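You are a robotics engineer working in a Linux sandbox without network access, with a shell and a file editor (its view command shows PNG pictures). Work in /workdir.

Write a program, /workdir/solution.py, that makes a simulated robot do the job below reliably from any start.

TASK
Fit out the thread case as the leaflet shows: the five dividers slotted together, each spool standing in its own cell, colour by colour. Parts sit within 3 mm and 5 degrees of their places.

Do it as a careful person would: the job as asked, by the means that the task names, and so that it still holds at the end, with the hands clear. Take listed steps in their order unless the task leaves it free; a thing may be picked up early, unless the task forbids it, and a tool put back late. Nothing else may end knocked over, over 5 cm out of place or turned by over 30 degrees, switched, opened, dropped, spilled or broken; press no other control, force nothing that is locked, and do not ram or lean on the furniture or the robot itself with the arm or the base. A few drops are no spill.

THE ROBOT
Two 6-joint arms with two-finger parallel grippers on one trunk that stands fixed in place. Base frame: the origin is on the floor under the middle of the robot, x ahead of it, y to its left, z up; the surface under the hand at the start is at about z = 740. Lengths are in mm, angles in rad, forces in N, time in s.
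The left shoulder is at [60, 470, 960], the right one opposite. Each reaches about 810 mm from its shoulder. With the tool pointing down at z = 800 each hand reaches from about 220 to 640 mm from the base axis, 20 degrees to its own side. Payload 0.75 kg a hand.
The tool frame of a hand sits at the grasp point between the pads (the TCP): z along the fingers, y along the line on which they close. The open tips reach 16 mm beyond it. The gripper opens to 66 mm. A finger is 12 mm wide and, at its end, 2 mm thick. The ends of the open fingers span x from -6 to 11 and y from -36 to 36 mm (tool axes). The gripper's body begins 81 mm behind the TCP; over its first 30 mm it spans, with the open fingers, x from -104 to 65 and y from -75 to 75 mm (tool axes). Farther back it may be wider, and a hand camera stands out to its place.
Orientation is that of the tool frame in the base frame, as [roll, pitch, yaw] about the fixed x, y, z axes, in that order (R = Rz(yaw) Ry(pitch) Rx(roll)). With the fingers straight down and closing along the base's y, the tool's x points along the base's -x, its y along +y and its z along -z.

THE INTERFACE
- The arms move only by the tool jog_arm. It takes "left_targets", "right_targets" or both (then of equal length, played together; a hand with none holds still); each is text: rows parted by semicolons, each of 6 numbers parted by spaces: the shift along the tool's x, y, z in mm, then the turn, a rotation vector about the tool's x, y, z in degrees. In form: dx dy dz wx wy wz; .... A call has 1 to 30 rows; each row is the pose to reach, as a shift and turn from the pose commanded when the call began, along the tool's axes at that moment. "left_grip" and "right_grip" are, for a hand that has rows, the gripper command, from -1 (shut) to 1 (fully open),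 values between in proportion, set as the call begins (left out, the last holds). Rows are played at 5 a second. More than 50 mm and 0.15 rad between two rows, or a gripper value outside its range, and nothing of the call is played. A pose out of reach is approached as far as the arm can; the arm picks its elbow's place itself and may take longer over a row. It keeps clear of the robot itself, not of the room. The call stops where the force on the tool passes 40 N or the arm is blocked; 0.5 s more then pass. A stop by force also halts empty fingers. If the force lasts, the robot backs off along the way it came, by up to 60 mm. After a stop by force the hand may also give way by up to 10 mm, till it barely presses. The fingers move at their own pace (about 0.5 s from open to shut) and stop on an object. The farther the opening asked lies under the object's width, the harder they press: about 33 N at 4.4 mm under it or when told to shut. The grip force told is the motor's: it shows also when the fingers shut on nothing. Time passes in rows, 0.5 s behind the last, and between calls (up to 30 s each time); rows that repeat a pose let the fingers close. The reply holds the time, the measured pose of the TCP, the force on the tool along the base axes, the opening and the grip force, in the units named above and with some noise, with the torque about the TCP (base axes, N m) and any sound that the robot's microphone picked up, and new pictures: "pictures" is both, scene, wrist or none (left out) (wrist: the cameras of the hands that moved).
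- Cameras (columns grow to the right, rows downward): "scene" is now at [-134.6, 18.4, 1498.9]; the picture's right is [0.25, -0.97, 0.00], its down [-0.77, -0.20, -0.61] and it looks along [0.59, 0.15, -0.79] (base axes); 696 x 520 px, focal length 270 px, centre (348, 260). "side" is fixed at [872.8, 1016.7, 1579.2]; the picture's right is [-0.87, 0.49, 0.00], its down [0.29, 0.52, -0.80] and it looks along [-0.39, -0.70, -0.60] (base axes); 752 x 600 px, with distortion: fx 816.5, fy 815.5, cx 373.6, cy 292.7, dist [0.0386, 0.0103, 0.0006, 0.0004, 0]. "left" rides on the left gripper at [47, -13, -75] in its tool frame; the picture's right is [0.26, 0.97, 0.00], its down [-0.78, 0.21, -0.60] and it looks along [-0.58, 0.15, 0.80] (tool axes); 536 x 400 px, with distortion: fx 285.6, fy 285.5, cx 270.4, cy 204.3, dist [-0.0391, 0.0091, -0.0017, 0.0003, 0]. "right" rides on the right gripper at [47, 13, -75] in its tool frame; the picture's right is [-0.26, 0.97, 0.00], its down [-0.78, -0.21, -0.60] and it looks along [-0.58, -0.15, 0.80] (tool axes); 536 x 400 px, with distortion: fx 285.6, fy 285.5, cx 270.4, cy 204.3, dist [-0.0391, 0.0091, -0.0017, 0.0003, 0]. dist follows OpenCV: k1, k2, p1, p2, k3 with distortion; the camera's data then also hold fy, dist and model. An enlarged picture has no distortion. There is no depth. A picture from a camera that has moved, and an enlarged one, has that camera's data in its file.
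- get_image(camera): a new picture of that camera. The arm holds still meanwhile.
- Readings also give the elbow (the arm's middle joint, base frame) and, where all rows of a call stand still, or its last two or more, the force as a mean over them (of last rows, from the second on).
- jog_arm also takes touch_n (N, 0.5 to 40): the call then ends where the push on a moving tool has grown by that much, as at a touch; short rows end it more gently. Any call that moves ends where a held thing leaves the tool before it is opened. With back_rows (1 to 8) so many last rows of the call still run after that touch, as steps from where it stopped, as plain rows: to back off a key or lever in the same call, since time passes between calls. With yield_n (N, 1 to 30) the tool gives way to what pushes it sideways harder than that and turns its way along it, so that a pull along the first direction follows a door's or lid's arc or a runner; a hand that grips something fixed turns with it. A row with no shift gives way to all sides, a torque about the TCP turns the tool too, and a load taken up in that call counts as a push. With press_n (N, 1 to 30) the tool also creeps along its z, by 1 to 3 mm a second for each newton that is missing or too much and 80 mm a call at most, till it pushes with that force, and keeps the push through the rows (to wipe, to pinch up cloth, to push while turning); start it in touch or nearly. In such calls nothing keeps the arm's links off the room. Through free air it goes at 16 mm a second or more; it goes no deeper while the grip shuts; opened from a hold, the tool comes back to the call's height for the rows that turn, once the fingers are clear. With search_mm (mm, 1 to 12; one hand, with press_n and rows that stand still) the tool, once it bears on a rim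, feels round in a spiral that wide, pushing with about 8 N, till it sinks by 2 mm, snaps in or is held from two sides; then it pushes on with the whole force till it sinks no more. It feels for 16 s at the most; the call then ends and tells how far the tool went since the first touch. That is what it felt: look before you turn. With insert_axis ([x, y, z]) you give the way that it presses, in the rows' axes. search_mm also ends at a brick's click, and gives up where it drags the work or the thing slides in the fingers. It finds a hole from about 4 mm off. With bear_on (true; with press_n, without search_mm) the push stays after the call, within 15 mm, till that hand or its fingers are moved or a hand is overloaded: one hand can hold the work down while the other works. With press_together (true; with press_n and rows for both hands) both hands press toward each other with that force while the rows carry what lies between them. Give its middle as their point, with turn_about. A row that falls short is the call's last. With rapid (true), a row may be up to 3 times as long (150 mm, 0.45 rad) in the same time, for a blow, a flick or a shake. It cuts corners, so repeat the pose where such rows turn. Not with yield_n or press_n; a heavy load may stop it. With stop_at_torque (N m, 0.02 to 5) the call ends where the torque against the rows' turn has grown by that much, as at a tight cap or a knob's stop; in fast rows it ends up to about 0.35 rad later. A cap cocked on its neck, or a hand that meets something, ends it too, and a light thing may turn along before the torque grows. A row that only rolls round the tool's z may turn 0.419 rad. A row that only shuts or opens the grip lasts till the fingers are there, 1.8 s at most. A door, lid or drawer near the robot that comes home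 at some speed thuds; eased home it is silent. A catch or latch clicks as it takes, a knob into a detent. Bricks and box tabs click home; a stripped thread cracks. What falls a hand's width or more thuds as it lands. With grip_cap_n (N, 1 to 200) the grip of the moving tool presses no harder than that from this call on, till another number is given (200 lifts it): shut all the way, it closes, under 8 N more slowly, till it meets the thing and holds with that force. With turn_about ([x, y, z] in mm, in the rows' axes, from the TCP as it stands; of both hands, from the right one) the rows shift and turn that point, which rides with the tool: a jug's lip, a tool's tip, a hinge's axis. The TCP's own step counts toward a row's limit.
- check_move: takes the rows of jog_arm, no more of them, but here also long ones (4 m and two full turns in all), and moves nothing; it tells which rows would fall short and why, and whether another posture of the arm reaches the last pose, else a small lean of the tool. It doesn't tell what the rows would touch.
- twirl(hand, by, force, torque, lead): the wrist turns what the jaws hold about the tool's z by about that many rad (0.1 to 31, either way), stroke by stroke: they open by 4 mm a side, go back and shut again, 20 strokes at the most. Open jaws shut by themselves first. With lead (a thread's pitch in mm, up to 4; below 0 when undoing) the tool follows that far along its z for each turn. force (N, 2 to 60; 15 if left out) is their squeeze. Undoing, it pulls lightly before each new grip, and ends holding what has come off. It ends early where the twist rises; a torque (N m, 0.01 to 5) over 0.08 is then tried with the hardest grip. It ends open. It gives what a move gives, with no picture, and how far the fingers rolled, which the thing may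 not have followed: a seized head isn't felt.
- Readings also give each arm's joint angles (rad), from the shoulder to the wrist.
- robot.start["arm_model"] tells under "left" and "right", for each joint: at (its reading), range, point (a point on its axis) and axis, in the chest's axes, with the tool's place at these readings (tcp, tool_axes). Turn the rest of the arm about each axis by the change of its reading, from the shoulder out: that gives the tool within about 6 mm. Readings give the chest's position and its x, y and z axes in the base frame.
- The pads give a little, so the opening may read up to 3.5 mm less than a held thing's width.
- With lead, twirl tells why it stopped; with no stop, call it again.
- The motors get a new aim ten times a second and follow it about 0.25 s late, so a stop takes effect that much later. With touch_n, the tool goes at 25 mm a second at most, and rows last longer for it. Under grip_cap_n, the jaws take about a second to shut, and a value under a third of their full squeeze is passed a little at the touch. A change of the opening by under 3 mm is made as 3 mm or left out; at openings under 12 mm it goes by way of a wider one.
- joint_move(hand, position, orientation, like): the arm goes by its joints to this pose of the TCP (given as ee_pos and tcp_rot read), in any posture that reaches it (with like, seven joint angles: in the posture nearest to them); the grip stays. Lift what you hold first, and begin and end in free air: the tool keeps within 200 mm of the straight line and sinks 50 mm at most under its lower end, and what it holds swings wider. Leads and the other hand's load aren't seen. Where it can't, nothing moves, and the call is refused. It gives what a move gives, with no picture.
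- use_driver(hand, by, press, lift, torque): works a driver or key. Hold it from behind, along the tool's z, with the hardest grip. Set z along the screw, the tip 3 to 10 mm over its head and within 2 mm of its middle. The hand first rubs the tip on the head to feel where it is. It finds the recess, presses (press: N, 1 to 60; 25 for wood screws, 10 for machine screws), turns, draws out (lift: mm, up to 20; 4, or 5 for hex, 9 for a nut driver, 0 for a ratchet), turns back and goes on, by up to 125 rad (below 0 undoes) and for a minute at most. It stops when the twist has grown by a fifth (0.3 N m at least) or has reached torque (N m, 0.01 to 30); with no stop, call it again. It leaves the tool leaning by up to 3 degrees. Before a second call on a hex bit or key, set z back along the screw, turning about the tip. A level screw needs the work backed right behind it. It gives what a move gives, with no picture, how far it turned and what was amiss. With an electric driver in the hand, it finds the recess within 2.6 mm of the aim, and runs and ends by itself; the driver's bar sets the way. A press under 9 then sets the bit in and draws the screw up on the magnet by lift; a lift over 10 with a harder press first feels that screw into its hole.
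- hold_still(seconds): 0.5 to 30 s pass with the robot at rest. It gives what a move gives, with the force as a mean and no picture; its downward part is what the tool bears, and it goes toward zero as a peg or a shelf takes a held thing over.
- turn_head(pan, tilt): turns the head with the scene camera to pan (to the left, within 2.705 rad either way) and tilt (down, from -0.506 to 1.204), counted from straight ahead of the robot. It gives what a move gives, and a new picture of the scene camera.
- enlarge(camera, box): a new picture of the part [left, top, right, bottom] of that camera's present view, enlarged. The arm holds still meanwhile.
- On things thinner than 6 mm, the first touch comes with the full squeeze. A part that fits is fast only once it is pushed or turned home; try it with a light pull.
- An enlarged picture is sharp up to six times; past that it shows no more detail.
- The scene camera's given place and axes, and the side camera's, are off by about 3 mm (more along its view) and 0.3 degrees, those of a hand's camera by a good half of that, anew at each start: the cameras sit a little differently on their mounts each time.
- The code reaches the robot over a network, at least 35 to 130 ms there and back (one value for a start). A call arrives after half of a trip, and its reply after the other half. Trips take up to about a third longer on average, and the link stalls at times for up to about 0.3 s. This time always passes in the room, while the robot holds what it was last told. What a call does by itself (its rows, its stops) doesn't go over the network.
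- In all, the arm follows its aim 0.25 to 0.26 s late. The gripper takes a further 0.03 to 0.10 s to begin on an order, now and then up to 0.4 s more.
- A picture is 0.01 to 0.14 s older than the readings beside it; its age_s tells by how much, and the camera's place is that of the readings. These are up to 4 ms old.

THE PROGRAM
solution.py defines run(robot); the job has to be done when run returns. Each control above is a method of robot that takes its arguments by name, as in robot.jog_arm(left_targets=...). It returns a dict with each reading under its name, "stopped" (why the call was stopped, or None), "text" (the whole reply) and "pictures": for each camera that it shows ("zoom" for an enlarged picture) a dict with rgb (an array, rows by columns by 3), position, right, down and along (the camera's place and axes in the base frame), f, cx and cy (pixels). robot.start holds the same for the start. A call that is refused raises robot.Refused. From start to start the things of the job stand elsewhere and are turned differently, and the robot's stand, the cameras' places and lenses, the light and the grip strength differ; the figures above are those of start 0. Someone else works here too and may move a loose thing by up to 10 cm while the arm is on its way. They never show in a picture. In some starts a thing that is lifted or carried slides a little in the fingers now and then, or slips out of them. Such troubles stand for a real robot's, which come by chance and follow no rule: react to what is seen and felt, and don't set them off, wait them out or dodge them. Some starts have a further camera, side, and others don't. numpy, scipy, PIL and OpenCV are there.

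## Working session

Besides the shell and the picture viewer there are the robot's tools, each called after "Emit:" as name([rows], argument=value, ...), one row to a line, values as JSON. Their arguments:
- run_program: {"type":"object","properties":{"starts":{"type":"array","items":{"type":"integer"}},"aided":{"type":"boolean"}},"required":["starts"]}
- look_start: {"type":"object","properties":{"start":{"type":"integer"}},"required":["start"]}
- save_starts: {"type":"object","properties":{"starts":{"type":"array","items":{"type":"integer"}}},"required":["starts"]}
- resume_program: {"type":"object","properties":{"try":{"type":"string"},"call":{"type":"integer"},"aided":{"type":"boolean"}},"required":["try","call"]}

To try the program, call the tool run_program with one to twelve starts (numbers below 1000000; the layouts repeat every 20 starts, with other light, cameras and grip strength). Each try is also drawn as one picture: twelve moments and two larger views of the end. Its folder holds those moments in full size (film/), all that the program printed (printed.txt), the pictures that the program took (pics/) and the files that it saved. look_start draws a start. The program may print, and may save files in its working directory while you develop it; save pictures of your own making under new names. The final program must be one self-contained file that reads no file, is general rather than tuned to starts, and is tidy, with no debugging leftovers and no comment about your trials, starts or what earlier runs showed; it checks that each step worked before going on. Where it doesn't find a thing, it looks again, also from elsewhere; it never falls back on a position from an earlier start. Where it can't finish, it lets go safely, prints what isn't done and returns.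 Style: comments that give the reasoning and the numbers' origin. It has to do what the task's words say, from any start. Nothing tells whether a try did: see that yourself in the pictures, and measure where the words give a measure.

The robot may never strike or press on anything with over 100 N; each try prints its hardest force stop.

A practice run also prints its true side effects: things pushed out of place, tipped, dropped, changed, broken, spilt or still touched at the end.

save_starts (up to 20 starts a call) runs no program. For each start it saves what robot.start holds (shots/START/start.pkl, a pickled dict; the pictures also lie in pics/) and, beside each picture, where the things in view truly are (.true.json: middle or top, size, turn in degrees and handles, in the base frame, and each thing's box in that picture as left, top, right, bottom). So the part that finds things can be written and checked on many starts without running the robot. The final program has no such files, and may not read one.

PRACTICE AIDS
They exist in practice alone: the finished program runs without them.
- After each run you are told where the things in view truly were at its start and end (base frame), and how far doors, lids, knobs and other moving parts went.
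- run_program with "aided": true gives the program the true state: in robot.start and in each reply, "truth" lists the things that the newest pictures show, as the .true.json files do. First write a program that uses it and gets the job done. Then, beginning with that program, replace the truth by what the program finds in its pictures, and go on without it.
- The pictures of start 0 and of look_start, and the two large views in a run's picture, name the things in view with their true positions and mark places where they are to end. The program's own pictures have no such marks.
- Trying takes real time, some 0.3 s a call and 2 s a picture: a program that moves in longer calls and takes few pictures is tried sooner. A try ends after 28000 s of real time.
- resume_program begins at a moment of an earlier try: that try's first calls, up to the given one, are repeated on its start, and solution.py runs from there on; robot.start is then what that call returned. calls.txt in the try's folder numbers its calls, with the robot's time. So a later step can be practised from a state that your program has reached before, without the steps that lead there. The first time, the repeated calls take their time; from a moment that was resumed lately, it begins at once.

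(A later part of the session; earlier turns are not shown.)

```bash
cd /workdir && cat src/c_gfind.py src/e_room.py
```

```text
# ---------------------------------------------------------------------------------------------
# Finding: where would a part explain the colours that the known things leave unexplained?
# ---------------------------------------------------------------------------------------------

class TopView:
    """Pictures from one camera, laid out on the plane of the table in steps of so many mm."""

    def __init__(self, pictures, step):
        self.eye, self.step = pictures[0].pose[:3, 3], step
        self.points = self.grid(np.arange(60, 1400, step), np.arange(-900, 900, step)) + Z * TABLE
        size = self.points.shape[:2]
        self.tone, self.rough = np.full(size + (3,), 4, np.float32), np.zeros(size, np.float32)
        self.seen = np.zeros(size, bool)
        for picture in pictures:
            pixels, depth = picture.project(self.points.reshape(-1, 3))
            pixels = np.clip(pixels, -9, 9000).reshape(*size, 2).astype(np.float32)
            shown = picture.shows(pixels) & (depth.reshape(size) > 30)
            tone = tones(cv2.GaussianBlur(picture.rgb, None, 1))
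            grain = abs(tone[..., 0] - cv2.GaussianBlur(tone[..., 0], None, 2.5))
            rough = cv2.GaussianBlur(grain, None, 2) / np.median(grain)
            for layer, image in ((self.tone, tone), (self.rough, rough)):
                layer[shown] = cv2.remap(image, pixels, None, cv2.INTER_LINEAR)[shown]
            self.seen |= shown

    @staticmethod
    def grid(xs, ys):
        return np.stack(np.meshgrid(xs, ys, 0.0, indexing="ij"), -1)[:, :, 0]

    def table(self):
        """The table top: the rectangle round all large, light patches of hardly any colour."""
        light, red, yellow = np.moveaxis(self.tone, -1, 0)
        like = self.seen & (light > 4.0) & (abs(red) < 0.15) & (yellow < 0.33)
        # The deck can shine as brightly, so the strip that it hides is left out, and 12 mm more.
        like[np.isfinite(cast([DECK], self.eye, unit(self.points[:, 0] * (X + Z) - 12 * X - self.eye))[0])] = 0
        like = cv2.morphologyEx(np.uint8(like & (self.points[..., 0] < 1000)), cv2.MORPH_OPEN, None)
        _, patch, figures, _ = cv2.connectedComponentsWithStats(like)
        large = (figures[:, cv2.CC_STAT_AREA] * self.step ** 2 > 250 ** 2)[patch] & (like > 0)
        middle, (a, b), angle = cv2.minAreaRect(np.float32(self.points[large, :2]))
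        return Body("table", Boxes([("table", -a / 2, a / 2, -b / 2, b / 2, -900, 900)]),
                    shift(*middle, TABLE) @ turn(Z * angle * DEG))

    def guesses(self, shape, rests, known, table, count):
        """The likeliest poses of a shape: each is one of the rests, shifted over the table."""
        stuff = np.zeros(self.seen.shape, int)
        stuff[self.seen] = cast(known, self.eye, unit(self.points[self.seen] - self.eye))[1]
        # The table and the board are smooth, which tells them from grey and white thread.
        smooth = np.isin(stuff, (STUFF["table"], STUFF["board"]))
        explained = likeness(self.tone, stuff) / (1 + smooth * (self.rough / 3) ** 4)
        beyond = table.distance(self.points.reshape(-1, 3)).reshape(stuff.shape)
        explained[np.isin(stuff, (STUFF["paper"], STUFF["ink"]))] = 1
        floor = beyond > 0
        explained[floor] = np.clip(3 * likeness(self.tone[floor], STUFF["oak"]), 0.15, 1)
        half = int(1.3 * shape.radius / self.step) + 4          # room for its slanted outline
        gain = {s: np.pad(self.seen * np.log((likeness(self.tone, s) + 0.1) / (explained + 0.1)),
                          3 * half).astype(np.float32) for s in set(shape.stuff)}
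        around = self.grid(*[np.arange(-half, half + 1) * self.step] * 2).reshape(-1, 3)
        allowed = (beyond < 55) & (self.points[..., 0] < 860) & (abs(self.points[..., 1]) < 720)
        found, block = [], 32                   # within a block the shape looks about the same
        for i, j in itertools.product(*(range(k.min(), k.max(), block) for k in allowed.nonzero())):
            sites = self.points[i:i + block, j:j + block]
            site = sites[len(sites) // 2, sites.shape[1] // 2]
            for rest in rests if self.seen[i:i + block + half, j:j + block].any() else ():
                pose = shift(*site) @ rest
                sight = carry(pose, shape.middle) - self.eye
                off = np.round((self.eye + sight * (TABLE - self.eye[2]) / sight[2] - site) / self.step)
                rays = unit(site + off * self.step + around - self.eye)
                stuff = cast([Body("", shape, pose)], self.eye, rays)[1].reshape(2 * half + 1, -1)
                a, b = np.clip(off[:2], -2 * half, 2 * half).astype(int) + (i, j) + 2 * half
                window = np.s_[a:a + len(sites) + 2 * half, b:b + sites.shape[1] + 2 * half]
                score = sum(cv2.matchTemplate(gain[s][window], np.float32(stuff == s), cv2.TM_CCORR)
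                            for s in gain) * allowed[i:i + block, j:j + block]
                peaks = (score == cv2.dilate(score, np.ones((7, 7)))) & (score > 5)
                found += [(s, shift(*p) @ rest) for s, p in zip(score[peaks], sites[peaks])]
        best = []
        for _, pose in sorted(found, key=lambda guess: -guess[0]):
            middle = carry(pose, shape.middle)
            if sum(norm(carry(other, shape.middle) - middle) < 40 for other in best) < 3:
                best.append(pose)
            if len(best) == count:
                break
        return best


# ---------------------------------------------------------------------------------------------
# The room: where everything is believed to be, and the looks that keep that true.
# ---------------------------------------------------------------------------------------------

# The leaflet's steps 4 to 6: the rows from the back to the knob, each from left to right.
COLOURS = ("red", "orange", "yellow", "green", "teal", "blue", "purple", "pink",
           "brown", "white", "grey", "black")
SURE, DOUBTFUL = 0.62, 0.4          # shares of an outline: right fits reach 0.7, wrong ones 0.3


def turns(step, start=0, stop=180):
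    return [turn(Z * angle * DEG) for angle in np.arange(start, stop, step)]


FALLEN = 0.2                        # a part that leans by more (rad) does not stand
SPOOL_RESTS = ([np.eye(4)], turns(22.5) @ LYING)
DIVIDER_RESTS = ([], turns(6) @ shift(z=15),
                 [yaw @ shift(z=height) @ turn(X * roll * DEG)
                  for yaw in turns(6) for roll, height in ((90, 2), (45, 12), (-45, 12))])


class Room:
    def __init__(self, robot):
        self.robot = robot
        self.arms = self.left, self.right = Arm(robot, "left"), Arm(robot, "right")
        self.case, self.rack = Body("case", case_shape()), Body("rack", rack_shape())
        self.board, self.leaflet = Body("board", board_shape()), Body("leaflet", leaflet_shape())
        self.dividers = [Body(kind + " divider", divider_shape(kind == "long"))
                         for kind in ("long", "long", "short", "short", "short")]
        self.spools = [Body(colour + " spool", spool_shape(colour)) for colour in COLOURS]
        self.balance = {name: Picture(data).balance() for name, data in robot.start["pictures"].items()}
        self.table = self.scene = None      # scene: the head camera's whole view
        self.home = None                    # where the case stood at first

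    @property
    def bodies(self):
        return [body for body in (self.case, self.rack, self.board, self.leaflet, DECK,
                                  *self.dividers, *self.spools) if body.pose is not None]

    def nearest(self, point):
        return min(self.arms, key=lambda arm: norm(arm.root[:3, 3] - point))

    def with_load(self, body):
        return [body] + [other for other in self.bodies if other.on is body]

    def put(self, body, pose):
        for other in self.with_load(body)[1:]:
            other.pose = pose @ inv(body.pose) @ other.pose
        body.pose = pose

    def ground(self, point):
        """What lies under a point; None for the bare table."""
        return next((body for body in (self.case, self.rack, self.board)
                     if body.distance([*point[:2], TABLE + 6])[0] < 0), None)

    # ----- Pictures

    def hide_arms(self, picture, own=None):
        cube = np.array(list(itertools.product((-1, 1), repeat=3)))
        for arm in self.arms:
            pieces = hand_pieces(arm.side, arm.width).reshape(-1, 8, 1, 3)
            for piece in pieces[:6] + 1.5 * cube if arm is own else pieces + 3 * cube:
                picture.hide(carry(arm.pose, piece.reshape(-1, 3)))
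            joints = carry(arm.root, chain(arm.q + arm.bend(arm.q))[2])
            for link in () if arm is own else (joints[1:3], joints[2:4]):
                picture.hide((link[:, None] + 42 * cube).reshape(-1, 3))
        return picture

    def zoom(self, point, radius):
        """An enlarged picture of the head camera round a point."""
        (pixel,), (depth,) = self.scene.project(point)
        half = np.maximum(radius * self.scene.focal[0] / depth, 58) * np.array([1, 0.75])
        pixel = np.clip(pixel, half + 1, self.scene.size - half - 1)
        box = [int(number) for number in (*(pixel - half), *(pixel + half))]
        data = self.robot.enlarge(camera="scene", box=box)["pictures"]["zoom"]
        picture = Picture(data, self.balance["scene"])
        picture.pose = self.scene.pose
        return self.hide_arms(picture)

    def snap(self, arm):
        """A picture of the hand's camera; the row that stands still lets the arm come to rest."""
        data = arm.follow([arm.goal], push=arm.push, pictures="wrist")["pictures"][arm.side]
        picture = Picture(data, self.balance[arm.side])
        picture.pose = arm.pose @ arm.mount
        return self.hide_arms(picture, arm)

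    def tone_of(self, body, stuff, pictures):
        """The tones that the pictures show where that stuff of a body should be in view."""
        found, points = [np.zeros((0, 3))], carry(body.pose, body.shape.inside(stuff))
        bodies = [body] + [other for other in self.bodies if other is not body]
        for picture in pictures:
            eye, pixels = picture.pose[:3, 3], picture.project(points)[0]
            _, met, face = cast(bodies, eye, unit(points - eye))
            own = (met == stuff) & (face < 100) & picture.shows(pixels)
            found.append(tones(picture.colours(pixels[None])[0, own]))
        return np.vstack(found)

    # ----- Finding things

    def test(self, body, pictures, reach):
        """Fit a body, with its load, near where it is put, and tell how well that fits."""
        looks = [(picture, self.with_load(body)) for picture in pictures]
        share, count = Fit(looks, self.bodies, [self.play(body, reach / 2.4)], reach, 6).support()
        return share * min(1, count / 12)

    def plausible(self, body, pictures):
        """Whether a part, as it is put, is not just something else that has much the same outline."""
        others, eye = [other for other in self.bodies if other is not body], pictures[0].pose[:3, 3]
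        if body in self.dividers:
            rays = unit(carry(body.pose, body.shape.inside(STUFF["birch"])) - eye)
            return (cast(others, eye, rays)[1] == STUFF["birch"]).mean() < 0.6
        if body not in self.spools:
            return True
        axis = carry(body.pose, np.outer((17, 30, 43), Z))
        tone = self.tone_of(body, body.shape.stuff[1], pictures)
        if not len(tone) or any(other.distance(axis).min() < 11 for other in others):
            return False
        seen = min((*COLOURS, "oak", "birch"),
                   key=lambda name: norm((np.median(tone, 0) - TONES[name]) / (0.3, 0.07, 0.1)))
        names = {seen, COLOURS[self.spools.index(body)]}
        return len(names) == 1 or names == {"white", "grey"}

    def choose(self, body, poses, pictures, reach, enough=SURE):
        """Put the body at the pose that fits best, if any does, and tell how well."""
        before, best = body.pose, (0, body.pose)
        for pose in poses:
            self.put(body, pose)
            share = self.test(body, pictures, reach)
            if share > max(best[0], DOUBTFUL * enough / SURE) and self.plausible(body, pictures):
                best = (share, body.pose)
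            if best[0] > enough + 0.2:
                break
        if best[1] is None:
            body.pose = None
        else:
            self.put(body, best[1])
        return best[0]

    def find_furniture(self, pictures):
        """The case, the rack, the leaflet and the board: where they were, or else anywhere."""
        view = TopView(pictures, 8)
        for body, rests, enough in ((self.case, turns(10), SURE), (self.rack, turns(10), 0.5),
                                    (self.leaflet, turns(4, -40, 41) @ LEANING, 0.35),
                                    (self.board, turns(10), 0.5)):
            before = body.pose
            if before is not None and self.choose(body, [before], pictures, 6, enough * 1.2):
                continue
            others = [other for other in self.bodies if other not in self.with_load(body)]
            guesses = view.guesses(body.shape, rests, others, self.table, 9)
            if not self.choose(body, guesses, pictures, 20, enough):
                raise Trouble(f"the {body.name} is not to be seen")
            if before is not None and before[:3, 0] @ body.pose[:3, 0] < 0:
                self.put(body, body.pose @ HALF_TURN)

    def resting(self, part, guesses, eye):
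        """Set each guess down, along the line of sight, on whatever it could rest on there. The
        highest comes first, since a lower one may fit only because much of it is hidden."""
        for guess in guesses:
            middle, margin = carry(guess, part.shape.middle), part.shape.radius / 6
            for base, height in ((self.case, RIM), (self.rack, COMB), (self.case, FLOOR),
                                 (self.rack, PLANK), (self.board, PLANK), (None, 0)):
                way = (eye - middle) * height / (eye - middle)[2]
                if any(self.ground(middle + way + margin * aside) is base for aside in (X, -X, Y, -Y)):
                    yield shift(*way) @ guess
                    if lean(guess) > FALLEN:
                        yield shift(*way) @ part.upended(guess)

    def stayed(self, body, pictures):
        """Whether a body is where it was, for all that the pictures can tell."""
        if body.pose is None or body.slot is not None or body.on in self.arms:
            return body.pose is not None
        if sum(Edges(picture, body, self.bodies, 3, 5).count for picture in pictures) < 12:
            return True
        pose, middle = body.pose, body.middle
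        same = self.test(body, pictures, 3) > 0.5 and norm(body.middle - middle) < 3
        body.pose = pose
        return same

    def find_part(self, part, pictures, view, likely=()):
        """Seek a part where it was, then standing, then lying; tells whether it is surely found."""
        others = [body for body in self.bodies if body is not part]
        part.on = None
        for rests in SPOOL_RESTS if part in self.spools else DIVIDER_RESTS:
            poses = [] if part.pose is None else [part.pose]
            poses += [*likely, *self.resting(part, view.guesses(part.shape, rests, others, self.table, 12), view.eye)]
            part.pose = None
            share = self.choose(part, poses, pictures, 8)
            if share and lean(part.pose) > FALLEN:          # upended, it fits nearly as well
                fits = [(self.choose(part, [pose], pictures, 8), part.pose)
                        for pose in (part.pose, part.upended(part.pose))]
                share, part.pose = max(fits, key=by_score)
            if share > SURE:
                break
        if share and part in self.spools:
            part.on = self.ground(part.middle)
        elif share:
            x, y, z = carry(inv(self.rack.pose), part.middle)
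            if lean(part.pose) < FALLEN and abs(x) < 25 and abs(y) < 75 and abs(z - PLANK - 15) < 4:
                part.pose, part.on = self.rack.pose @ shift(x, y, PLANK + 15), self.rack
        return share > SURE

    def find_spools(self, pictures):
        view = TopView(pictures, 4)
        # The strong colours come first, so that they are out of the way for the others.
        white, grey = (self.spools[COLOURS.index(colour)] for colour in ("white", "grey"))
        lost = [spool for spool in self.spools if not self.stayed(spool, pictures)]
        for spool in sorted(lost, key=lambda spool: spool in (white, grey)):
            self.find_part(spool, pictures, view)
        # White and grey differ in brightness alone; the brightest parts read 5.0 and 4.55.
        light = [self.tone_of(spool, spool.shape.stuff[1], pictures)[:, 0]
                 if spool.pose is not None else () for spool in (white, grey)]
        light = [np.percentile(part, 85) if len(part) > 50 else 4.8 for part in light]
        if light[1] > light[0] + 0.05 and white in lost and grey in lost:
            white.pose, white.on, grey.pose, grey.on = grey.pose, grey.on, white.pose, white.on

    def level_camera(self, pictures):
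        """The parts' known sizes tell the head camera's true height and tilt."""
        parts = [body for body in self.bodies if body not in (DECK, self.leaflet)]
        freedoms = [leeway([self.scene, *pictures], (0, 0, 6), (0.7, 0.7, 0))]
        freedoms += [sliding([body], 15, 1) for body in parts]
        for _ in range(2):
            Fit([(picture, parts) for picture in pictures], self.bodies, freedoms, 3)

    def find_knob(self, pictures):
        """The case looks the same both ways round but for its knob, which is far yellower than
        anything it may be seen against."""
        yellow = []
        for _ in range(2):
            tone = self.tone_of(self.case, STUFF["brass"], pictures)
            yellow.append((tone[:, 2] > 0.75).sum() / (len(tone) + 10))
            self.case.pose = self.case.pose @ HALF_TURN
        if yellow[1] > yellow[0]:
            self.case.pose = self.case.pose @ HALF_TURN

    def find_dividers(self, pictures):
        slots = [self.rack.pose @ shift(0, y, PLANK + 15) for y in RACK_AT]
        for divider, slot in zip(self.dividers, slots):
            if divider.pose is None:
                divider.pose, divider.on = slot, self.rack
        for divider in self.dividers:
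            if not self.stayed(divider, pictures):
                self.find_part(divider, pictures, TopView(pictures, 6), slots)

    def survey(self):
        """Find everything with the head camera; the arms have to be out of the way."""
        first = self.home is None
        if first:
            data = self.robot.turn_head(pan=0.0, tilt=0.9)["pictures"]["scene"]
            self.scene = self.hide_arms(Picture(data, self.balance["scene"]))
            self.table = TopView([self.scene], 8).table()
        pictures = [self.zoom((430, y, TABLE), 340) for y in (380, -380, 0)]
        self.find_furniture(pictures)
        self.find_dividers(pictures)
        self.find_spools(pictures)
        if first:
            self.level_camera(pictures)
            self.find_knob([self.zoom(self.case.middle, 190)])
            self.home = self.case.pose

    def play(self, body, scale):
        """How a body may have shifted since it was last measured."""
        axes = body.pose[:3, :3]
        if body.on in self.arms:        # the pads fix it crosswise, but it can slide between them
            return leeway([body], (1.2 * scale, 0.1, 1.2 * scale), (0.3, 2 * scale, 0.2),
                          body.on.pose[:3, :3])
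        if body.slot is not None:
            return leeway([body], (0.3, 0.3, 0), (0.7, 0, 0.1), axes)
        if body in self.dividers and body.on is self.rack:
            return leeway([body], (scale, 0.4, 0), (1, 0, 0.2), axes)
        if body in self.dividers:
            return leeway([body], scale, np.multiply(scale, (3, 1, 1)), axes)
        if body in self.spools and lean(body.pose) > FALLEN:
            return leeway([body], np.multiply(scale, (1.5, 1.5, 0.6)), np.multiply(scale, (1.5, 1.5, 4)))
        return sliding(self.with_load(body), 1.2 * scale, 130 * scale / body.shape.radius)

    def look(self, arm, *wanted, wide=False, at=None):
        """Measure the hand, its load and the things round it, by its camera and the head's. The
        wanted bodies have to be found; in doubt, or if wide, they are sought farther afield too."""
        wrist = self.snap(arm)
        head = self.zoom(wanted[0].middle if wanted else at, 180)
        parts = [body for body in self.bodies if body not in (DECK, self.leaflet)]
        for body in parts:
            body.pose = body.pose if body.slot is None else self.case.pose @ body.slot
        things, fits = [wrist, *parts], []
        before = [thing.pose for thing in things]
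        for scale in (1, 5):
            hand, slopes = arm.freedom([wrist, arm.held] if arm.held else [wrist])
            freedoms = [hand] + [self.play(body, scale if body in wanted else 0.4) for body in parts]
            reach = 4 * scale + 1.5 * norm(hand.basis * np.c_[[1, 1, 1, 100, 100, 100]])
            fit = Fit([(wrist, parts), (head, parts)], self.bodies, freedoms, reach, int(reach / 3))
            shares = [(fit.support(body, credit=10)[0], body.name) for body in wanted]
            share, name = min(shares + [(fit.support(picture=wrist, credit=10)[0], arm.side + " hand")])
            fits.append((fit.support()[1] - 2 * scale, share, name, hand, arm.doubt,
                         [thing.pose for thing in things]))
            for thing, pose in zip(things, before):
                thing.pose = pose
            if share > SURE and not wide:
                break
            if fit.support(picture=wrist)[0] < SURE and scale == 1:
                arm.forget()
        _, share, name, hand, arm.doubt, poses = max(fits, key=by_score)
        if share > DOUBTFUL:
            for thing, pose in zip(things, poses):
                thing.pose = pose
            if arm.held:
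                arm.hold = arm.mount @ inv(wrist.pose) @ arm.held.pose
            arm.learn(hand, slopes)
        elif wanted:
            wanted[0].missed += 1
            raise Trouble(f"the {name} is not where it was expected")
        return [wrist, head]
```

```bash
cd /workdir && cat src/d_arm.py src/f_moves.py
```

```text
# ---------------------------------------------------------------------------------------------
# The arms. They are soft and their readings are some degrees off, so each keeps two models: how
# its joints trail their commands, and where the hand truly is at given readings.
# ---------------------------------------------------------------------------------------------

UPPER_ARM, FOREARM, HAND = np.array([59.55, 0, 300]), 300.0, 199.75      # from arm_model
OPEN = 66.0
TOUCHING = np.zeros(6)              # a push of no force
# Well inside the joints' ranges, and away from a straight elbow or wrist, where the least shift
# of the tool would swing the joints far.
LOWEST = np.array([-2.6, -1.50, 0.42, -1.50, 0.12, -2.92])
HIGHEST = np.array([2.6, 1.19, 3.02, 1.50, 2.10, 2.92])


def spin(axis, angles):
    """Rotation matrices about the y (1) or z (2) axis."""
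    a, b = (axis + 1) % 3, (axis + 2) % 3
    rot = np.zeros(np.shape(angles) + (3, 3))
    rot[..., axis, axis] = 1
    rot[..., a, a] = rot[..., b, b] = np.cos(angles)
    rot[..., b, a], rot[..., a, b] = np.sin(angles), -np.sin(angles)
    return rot


def chain(q):
    """From the shoulder: the tool's pose, and for each joint its axis and a point on it."""
    swung = spin(2, q[0])
    bent = swung @ spin(1, q[1] + q[2])
    rolled = bent @ spin(2, q[3])
    tool = rolled @ spin(1, q[4]) @ spin(2, q[5])
    elbow = swung @ spin(1, q[1]) @ UPPER_ARM
    wrist = elbow + FOREARM * bent[:, 2]
    axes = np.array([Z, swung[:, 1], swung[:, 1], bent[:, 2], rolled[:, 1], tool[:, 2]])
    return frame(tool, wrist + HAND * tool[:, 2]), axes, np.array([0 * Z] * 2 + [elbow] + [wrist] * 3)


def unchain(poses):
    """The joint angles, elbow up, for tool poses from the shoulder."""
    wrist = poses[..., :3, 3] - HAND * poses[..., :3, 2]
    span, upper = norm(wrist, axis=-1), norm(UPPER_ARM)
    drop = np.arccos(wrist[..., 2] / span)
    above, below = (np.arccos(np.clip((span ** 2 + a ** 2 - b ** 2) / (2 * span * a), -1, 1))
                    for a, b in ((upper, FOREARM), (FOREARM, upper)))
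    swing = np.arctan2(wrist[..., 1], wrist[..., 0])
    shoulder = drop - above - np.arctan2(UPPER_ARM[0], UPPER_ARM[2])
    rest = spin(1, -drop - below) @ spin(2, -swing) @ poses[..., :3, :3]
    return np.stack([swing, shoulder, drop + below - shoulder,
                     np.arctan2(rest[..., 1, 2], rest[..., 0, 2]),
                     np.arccos(np.clip(rest[..., 2, 2], -1, 1)),
                     np.arctan2(rest[..., 2, 1], -rest[..., 2, 0])], -1)


def burden(q):
    """The torque (N m) of the arm's weight on each joint, for about a kilogram a link."""
    upper, fore = np.sin(q[..., 1] + 0.2), np.sin(q[..., 1] + q[..., 2])
    steep = np.cos(q[..., 1] + q[..., 2])
    (c3, c4), (s3, s4) = (np.moveaxis(f(q[..., 3:5]), -1, 0) for f in (np.cos, np.sin))
    elbow = 5.6 * fore + 0.8 * (fore * c4 + steep * c3 * s4)
    return np.stack([0 * fore, 9.6 * upper + elbow, elbow, -0.8 * fore * s3 * s4,
                     0.8 * (steep * s4 + fore * c3 * c4), 0 * fore], -1)


def hand_pieces(side, width):
    """The hand as blocks of 2 x 2 x 2 corners in the tool frame, from the task and pictures."""
    lens = -13 if side == "left" else 13
    rings = [[(z, -x, x, s * width / 2, s * (width / 2 + thick)) for z, x, thick in pair]
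             for s in (-1, 1)
             for pair in (((16, 5, 1.5), (0, 9, 7)), ((0, 9, 7), (-45, 20, 24)),
                          ((-45, 29, 25), (-81, 27, 42)))]
    rings += [[(z, *across) for z in depth] for depth, across in (
        ((-81, -105), (-28, 28, -75, 75)),                  # the fingers' rail
        ((-68, -95), (25, 65, lens - 15, lens + 15)),      # the camera
        ((-95, -142), (-114, -25, -25, 25)),               # the housing opposite
        ((-105, -230), (-30, 30, -35, 35)))]                # the wrist
    return np.array([[[[(x, y, ring[0]) for y in ring[3:]] for x in ring[1:3]] for ring in pair]
                     for pair in rings], float)


@functools.cache
def hand_points(side, width):
    """Points all over the hand, closer together on the fingers."""
    points = []
    for piece in hand_pieces(side, width):
        gap = 6 if piece[..., 2].max() > -1 else 17
        shares = [np.linspace(0, 1, 2 + int(norm(np.diff(piece, axis=k), axis=-1).max() / gap))
                  for k in range(3)]
        block = np.einsum("ai,bj,ck,ijkx->abcx", *(np.c_[1 - s, s] for s in shares), piece)
        skin = np.ones(block.shape[:3], bool)
        skin[1:-1, 1:-1, 1:-1] = False
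        points.append(block[skin])
    return np.vstack(points)


class Trouble(Exception):
    """A step did not work out, and the table has to be looked over before going on."""


class Arm:
    # What is unknown at first, as standard deviations: the joints' zeros, their give under the
    # burden, where the shoulder is, where the hand sits, and a rest that changes with posture.
    DOUBT = np.r_[0.02, 0.02, 0.03, 0.05, 0.05, 0.05, 0, 0.001, 0.001, 0.015, 0.015, 0,
                  [4] * 3, [0.005] * 3, [1] * 3, [0.003] * 3, [0.6] * 3, [0.003] * 3]
    # A picture is a moment older than its readings, and the joints tremble by so much (rad).
    TREMBLE = np.array([0.0005, 0.0005, 0.0005, 0.002, 0.003, 0.002])
    STIFFNESS = np.array([80, 80, 80, 10, 10, 10])      # N m per rad, from the sag and the torques
    TRAIL = 0.022                   # rad; friction explains 0.016, so more is a touch or a lost aim

    def __init__(self, robot, side):
        self.robot, self.side, start = robot, side, robot.start
        self.shoulder = shift(*np.add(start["chest position"], start["arm_model"][side]["point"][1]))
        self.mount = inv(self.reported(start)) @ Picture(start["pictures"][side]).pose
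        self.errors, self.doubt = np.zeros(len(self.DOUBT)), np.diag(self.DOUBT ** 2)
        self.sense = np.zeros(6)            # which way each joint last went, -1..1
        self.trail = np.zeros((2, 6))       # what lag() has been found to miss, going down and up
        self.aim = None                     # the pose last commanded, None where that isn't known
        self.anchored = False               # whether aim is known exactly
        self.push = TOUCHING
        self.held = self.hold = None        # the body in the hand, and its pose in the tool frame
        self.grip = None                    # the opening that was read as it was taken
        self.q = self.goal = unchain(inv(self.shoulder) @ self.reported(start))
        self.rest = np.array([1.1 if side == "left" else -1.1, -0.2, 1.75, 0, 1.5, 0])
        self.read(start)

    def reported(self, reply):
        rot = Rotation.from_euler("xyz", reply[self.side + "_tcp_rot"]).as_matrix()
        return frame(rot, reply[self.side + "_ee_pos"])

    def read(self, reply):
        q = unchain(inv(self.shoulder) @ self.reported(reply))
        if reply[self.side + "_joint angles"][5] < 0:       # the same pose, wrist bent the other way
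            q[3:] = wrapped(q[3] + np.pi), -q[4], wrapped(q[5] + np.pi)
        kept = np.r_[np.ones(24), np.full(6, np.exp(-norm(q - self.q) / 0.4))]
        self.errors *= kept
        self.doubt = self.doubt * np.outer(kept, kept) + np.diag((1 - kept ** 2) * self.DOUBT ** 2)
        self.q, self.width = q, reply[self.side + "_width"]
        self.update()

    def update(self):
        self.zero, self.give, root, tip, rest = self.errors.reshape(5, 6)
        self.root, self.tip = twisted(self.shoulder, root), twisted(np.eye(4), tip + rest)
        self.pose = self.pose_at(self.q)
        if self.held:
            self.held.pose = self.pose @ self.hold

    def bend(self, q):
        return self.zero + self.give * burden(q)

    def pose_at(self, q):
        """Where the tool truly is when the joints read q."""
        return self.root @ chain(q + self.bend(q))[0] @ self.tip

    def angles_for(self, poses):
        true = unchain(inv(self.root) @ poses @ inv(self.tip))
        return true - self.bend(true)

    def strain(self, poses):
        """How awkward poses are: 0 at ease, 1 for each joint that is half way from there to its
        limit, and inf where too little is left for the corrections that follow from looking."""
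        q = self.angles_for(poses)
        room = np.minimum((q - LOWEST) / (0.4, 0.2, 0.55, 1.0, 0.5, 0.6),
                          (HIGHEST - q) / (0.4, 0.12, 0.3, 1.0, 0.3, 0.6))
        return np.where(room.min(-1) > 0.12, (1 / np.clip(room, 0.12, 1) - 1).sum(-1), np.inf)

    def freedom(self, things):
        """The freedom of things that ride on the hand, and how the errors move the hand."""
        _, axes, points = chain(self.q + self.bend(self.q))
        reach = self.pose[:3, 3] - self.root[:3, 3]
        joints = np.vstack([np.cross(axes, reach - points).T, axes.T])
        root = np.block([[np.eye(3), np.cross(np.eye(3), reach).T], [np.zeros((3, 3)), np.eye(3)]])
        tip = np.kron(np.eye(2), self.pose[:3, :3])
        slopes = np.hstack([joints, joints * burden(self.q), root, tip, tip])
        spread = slopes @ self.doubt @ slopes.T + joints * self.TREMBLE ** 2 @ joints.T
        return Freedom(things, self.pose[:3, 3], np.linalg.cholesky(spread)), slopes

    def learn(self, freedom, slopes):
        """A Kalman step from where a fit has found the hand."""
        before = freedom.basis @ freedom.basis.T
        gain = self.doubt @ slopes.T @ inv(before)
        self.errors += gain @ freedom.moved
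        self.doubt -= gain @ (before - freedom.spread) @ gain.T
        self.update()

    def forget(self):
        """Allow for what has been learnt being partly wrong."""
        self.doubt = 0.95 * self.doubt + 0.05 * np.diag(self.DOUBT ** 2)

    def lag(self, q):
        """Reading less command (rad): sag, and friction against the way that each joint goes.
        The figures were measured by moving the joints to and fro."""
        weight = burden(q)
        sag = np.array([0, 4.6, 2, 0, 0, 0]) + weight * (0, 1.4, 1.4, 11, 11, 0)
        friction = np.array([3.5, 2, 3.5, 2.5, 2.5, 5]) + abs(weight) * (0, 0.9, 0.9, 0, 0, 0)
        return ((sag - self.sense * friction) / 1000
                + self.trail.mean(0) + self.sense * (self.trail[1] - self.trail[0]) / 2)

    def follow(self, path, width=None, push=None, **options):
        """Lead the joints through these readings, five a second. push is the force and torque
        (N, N m) that the tool is to build up on what it touches, or None in free air; there, what
        the joints fall short by at the end is remembered and allowed for from then on."""
        if width is not None:
            options[self.side + "_grip"] = float(np.clip(width / (OPEN / 2) - 1, -1, 1))
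        pushes = np.linspace(self.push, TOUCHING if push is None else push, len(path) + 1)[1:]
        for first in range(0, len(path), 30):
            if self.aim is None:
                self.aim, self.goal = self.shoulder @ chain(self.q - self.lag(self.q))[0], self.q
            rows = []
            for q, self.push in zip(path[first:first + 30], pushes[first:]):
                self.sense, self.goal = np.clip(self.sense + (q - self.goal) / 0.001, -1, 1), q
                tool, axes, points = chain(q)
                torque = np.cross(axes, tool[:3, 3] - points) @ self.push[:3] / 1000 + axes @ self.push[3:]
                aim = self.shoulder @ chain(q - self.lag(q) + torque / self.STIFFNESS)[0]
                row = twist_to(inv(self.aim) @ aim, np.eye(4)) / (1, 1, 1, DEG, DEG, DEG)
                rows.append(" ".join(f"{number:.3f}" for number in row))
            reply = self.robot.jog_arm(**{self.side + "_targets": "; ".join(rows)}, **options)
            self.aim = aim
            self.read(reply)
            if reply["stopped"] or "out of reach" in reply["text"]:
                self.aim, self.goal, self.push, self.anchored = None, self.q, TOUCHING, False
            if reply["stopped"]:
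                raise Trouble(f"the {self.side} arm was stopped ({reply['stopped']})")
        if push is None:
            share = 0.55 + 0.3 * np.outer((-1, 1), self.sense)
            self.trail = np.clip(self.trail + share * (self.q - self.goal), -self.TRAIL, self.TRAIL)
            self.anchored &= abs(self.trail).max() < self.TRAIL
        return reply

    def anchor(self):
        """Rows count from the pose last commanded, which no reading tells: command one outright."""
        self.sense[:], self.trail[:] = 0, 0
        aim = self.shoulder @ chain(self.q - self.lag(self.q))[0]
        angles = Rotation.from_matrix(aim[:3, :3]).as_euler("xyz")
        with contextlib.suppress(self.robot.Refused):
            self.read(self.robot.joint_move(hand=self.side, position=aim[:3, 3].tolist(),
                                            orientation=angles.tolist()))
            self.aim, self.goal, self.anchored = aim, self.q, True

    def trace(self, poses, strict=True, **options):
        path = self.angles_for(np.array(poses))
        if strict and ((path < LOWEST) | (path > HIGHEST)).any():
            raise Trouble(f"the {self.side} arm cannot reach that far")
        return self.follow(np.clip(path, LOWEST, HIGHEST), **options)

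    def line(self, pose, step=15.0, **options):
        """Go straight to a pose in steps of at most so many mm, slowing down towards it."""
        start = self.pose_at(self.goal)
        twist = twist_to(pose, start)
        count = 1 + int(1.6 * max(norm(twist[:3]) / step, norm(twist[3:]) / 0.09))
        shares = np.sin(np.linspace(0, np.pi / 2, count + 1)[1:])
        return self.trace([twisted(start, share * twist) for share in shares], **options)

    def settle(self, pose, within=1.0, tries=4, step=15.0):
        """Go to a pose, and go on correcting until the readings put the tool that near to it.
        Friction leaves it up to 10 mm off; if it is more, something is in the way."""
        self.line(pose, step)
        for _ in range(tries):
            off = norm(twist_to(pose, self.pose) * (1, 1, 0.6, 60, 60, 60))
            if off < within:
                break
            if off > 13:
                raise Trouble(f"the {self.side} hand does not get where it is sent")
            self.goal = self.q
            self.trace([pose])


# ---------------------------------------------------------------------------------------------
# Moving about: choosing among poses of the hand, and getting there without touching anything.
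# ---------------------------------------------------------------------------------------------

DOWN = turn(X * np.pi)              # fingers down, camera towards +x
GAPE = 18.0                         # how much wider than a part the fingers open to take it
CRAMPED = 30.0                      # the cost of a pose without room; an easy one costs about 1


def tilted(degrees):
    """A hand that points down and leans over to its camera's side."""
    return turn(Y * degrees * DEG) @ DOWN


def raised(tools, height):
    """Tool poses drawn up. The way stays in the plane between the fingers, and from low down
    beside the deck it slants out from under that."""
    tools = np.array(tools)
    place, across = tools[..., :3, 3], tools[..., :3, 1]
    way = Z + 0.4 * X * ((place[..., :1] < 245) & (place[..., 2:] < TABLE + 33))
    place += height * unit(way - across * (way * across).sum(-1, keepdims=True))
    return tools


class Mover(Room):
    def clearance(self, arm, pose, width, ignore=(), load=None, limit=25.0):
        """The least distance, up to a limit, from the hand at a pose to anything else. load gives
        points in the tool frame that count as part of the hand."""
        points = hand_points(arm.side, round(width))
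        points = carry(pose, points if load is None else np.vstack([points, load]))
        gap = min(limit, 2 * (points[:, 2].min() - TABLE) + 6)      # the table is known best
        for body in self.bodies:
            if body not in ignore and body is not arm.held:
                # The deck goes with the shoulder, wherever the cameras have found that to be.
                place = shift(*(arm.root - arm.shoulder)[:3, 3]) if body is DECK else body.pose
                local = (points - place[:3, 3]) @ place[:3, :3]
                local = local[(abs(local - body.shape.middle) < body.shape.half + gap).all(1)]
                if len(local):
                    gap = min(gap, body.shape.distance(local).min() - 6 * (body is self.leaflet))
        return gap

    @staticmethod
    def effort(arm, poses, lift):
        """The strain of poses that are come at from lift mm above. A leaning hand counts as some
        strain too, since it sees less and gives way sideways as it bears down."""
        tilt = np.arccos(np.clip(-poses[..., 2, 2], -1, 1)) / DEG
        strain = np.maximum(arm.strain(poses), arm.strain(raised(poses, lift)))
        return np.where(tilt < 58, strain + (tilt / 30) ** 2, np.inf)

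    def best(self, arm, poses, width, lift, ignore=(), extra=0.0):
        """The cost and number of the best of some poses, by effort and by room for the hand. Its
        blocks are some millimetres stouter than the rounded fingers, which is the last resort."""
        costs = self.effort(arm, poses, lift) + extra
        best = (np.inf, None)
        for number in np.argsort(costs):
            if costs[number] >= best[0]:
                break
            gap = min(self.clearance(arm, raised(poses[number], height), width, ignore, limit=12)
                      for height in (0, lift / 2, lift))
            cost = costs[number] + (12 / gap - 1 if gap > 1 else CRAMPED + 10 * (1 - gap))
            if gap > -4.5 and cost < best[0]:
                best = (cost, number)
        return best

    def route(self, arm, goal, width):
        """Joint angles that lead to goal: straight, or else with the hand drawn up and back."""
        def aside(q, up, back):
            return arm.angles_for(shift(-back * np.cos(q[0]), -back * np.sin(q[0]), up) @ arm.pose_at(q))

        def spare(pose):
            """The room beyond what is wanted: 22 mm, or less near an end that has less."""
            wanted = min(22, *(room - 2 + norm((pose - end)[:3, 3]) / 4 for end, room in ends))
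            return self.clearance(arm, pose, width, load=load) - wanted

        load = carry(arm.hold, arm.held.shape.outline(Z, 9)[0]) if arm.held else None
        ends = [(end, self.clearance(arm, end, width, load=load)) for end in map(arm.pose_at, (arm.goal, goal))]
        best = (-np.inf, None)
        for up, back in ((0, 0), (25, 10), (60, 30), (60, -40), (100, 90), (150, 60), (150, -60)):
            stops = np.array([arm.goal, aside(arm.goal, up, back), aside(goal, up, back), goal])
            stops[1:3] = np.clip(stops[1:3], LOWEST, HIGHEST)
            fine = np.vstack([np.linspace(a, b, 20) for a, b in zip(stops, stops[1:])])
            poses = [arm.pose_at(q) for q in fine]
            # A row may be 50 mm and 0.15 rad; the allowance for friction needs some of that.
            steps = [twist_to(b, a) for a, b in zip(poses, poses[1:])]
            way = np.cumsum([0] + [max(norm(s[:3]) / 30, norm(s[3:]) / 0.1) + 1e-6 for s in steps])
            count = int(way[-1]) + 4
            pace = np.minimum(np.minimum(np.arange(count) + 1, count - np.arange(count)), 4)
            path = np.stack([np.interp(np.cumsum(pace) / pace.sum() * way[-1], way, joint)
                             for joint in fine.T], 1)
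            best = max(best, (min(spare(arm.pose_at(q)) for q in path), path), key=by_score)
            if best[0] >= 0:
                break
        if best[0] < -12:
            raise Trouble(f"the {arm.side} arm has no clear way")
        return best[1]

    def travel(self, arm, goal, width=None):
        if not arm.anchored:
            arm.anchor()
        if norm(goal - arm.goal) > 0.01:
            arm.follow(self.route(arm, goal, max(arm.width, width or 0)), width)

    def park(self, arm):
        self.travel(arm, arm.rest, None if arm.held else OPEN)

    def other(self, arm):
        return self.right if arm is self.left else self.left

    def go(self, arm, pose, width=None, alone=True):
        if alone:
            self.park(self.other(arm))
        self.travel(arm, arm.angles_for(pose), width)

    def view(self, arm, point, distance, aside=0.0):
        """Bring the open hand's camera to bear on a point, rolled about so far from straight."""
        sight = shift(*-carry(arm.mount, unit(np.array([0, -0.3, 1])) * distance))
        leans = (-30, -15, 0, 15, 30)
        poses = np.array([shift(*point) @ yaw @ tilted(t) @ sight
                          for t in leans for yaw in turns(15, stop=360)])
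        extra = abs(arm.angles_for(poses)[:, 5] - aside) + np.repeat(leans, 24) / 30
        extra[(poses @ arm.mount)[:, 0, 3] < 230] = np.inf          # the deck would be in the way
        _, number = self.best(arm, poses, OPEN, -25, extra=extra)
        if number is not None:
            self.go(arm, poses[number], OPEN)
        return number is not None

    def acquaint(self, arm):
        """Before an arm first comes near anything, two looks from high up show its errors."""
        store = min(self.rack, self.board, key=lambda body: norm(body.middle - arm.root[:3, 3]))
        for body, aside in ((self.case, 0.6), (store, -0.6)) if not arm.errors.any() else ():
            if self.view(arm, body.middle, 270, aside):
                self.look(arm, body)

    def search(self, part):
        """Find a part with a hand's camera: where it seemed to be, then along the deck, which
        hides a strip of the table from the head, and then all over the table."""
        known, store = part.pose, self.board if part in self.spools else self.rack
        places = [] if known is None else [part.middle]
        places += [np.array([x, np.sign(store.middle[1]) * y, TABLE])
                   for x in (215, 400, 600) for y in (440, 200, -40, -280)]
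        for place in places:
            arm = self.nearest(place)
            self.acquaint(arm)
            if self.view(arm, place, 250):
                part.pose = None
                pictures = self.look(arm, at=place)
                part.pose = known
                if self.find_part(part, pictures, TopView(pictures[:1], 3 if part in self.spools else 6)):
                    return
        raise Trouble(f"the {part.name} is not to be found")

    def take(self, arm, body, pose, thickness, lift, gape=GAPE):
        """Close the fingers, coming from above, on a body that is so thick between them."""
        grasp = inv(body.pose) @ pose
        self.go(arm, raised(pose, lift), thickness + gape, body.on not in self.arms)
        self.look(arm, body, wide=True)
        arm.settle(raised(body.pose @ grasp, 36), 2.5)
        self.look(arm, body)
        arm.settle(body.pose @ grasp, 1.6)
        arm.follow([arm.goal] * 3, width=0, push=TOUCHING)
        if abs(arm.width + 1.5 - thickness) > 2.4:          # the pads give by up to 3.5 mm
            raise Trouble(f"the fingers closed to {arm.width:.1f} mm on the {body.name}")

    def pick(self, arm, body, pose, thickness, lift, gape=GAPE):
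        self.take(arm, body, pose, thickness, lift, gape)
        self.look(arm, body)            # while it still stands, its height is known exactly
        if body.on in self.arms:
            self.let_go(body.on, GAPE, 60)
            self.park(self.other(arm))
        else:
            body.source = body.pose
        if body in self.dividers and arm.pose[:3, 0] @ body.pose[:3, 0] < 0:
            body.pose = body.pose @ HALF_TURN       # alike both ways: let +x be the camera's side
        arm.held, arm.hold, body.on = body, inv(arm.pose) @ body.pose, arm
        arm.grip = arm.width
        arm.line(raised(arm.pose_at(arm.goal), lift), strict=False)

    def let_go(self, arm, gape, lift):
        """Open the fingers by so much and draw them straight up."""
        if arm.held:
            arm.held.on, arm.held = self.ground(arm.held.middle), None
        arm.follow([arm.goal] * 2, width=arm.width + gape, push=TOUCHING)
        arm.line(raised(arm.pose_at(arm.goal), lift), strict=False)
```

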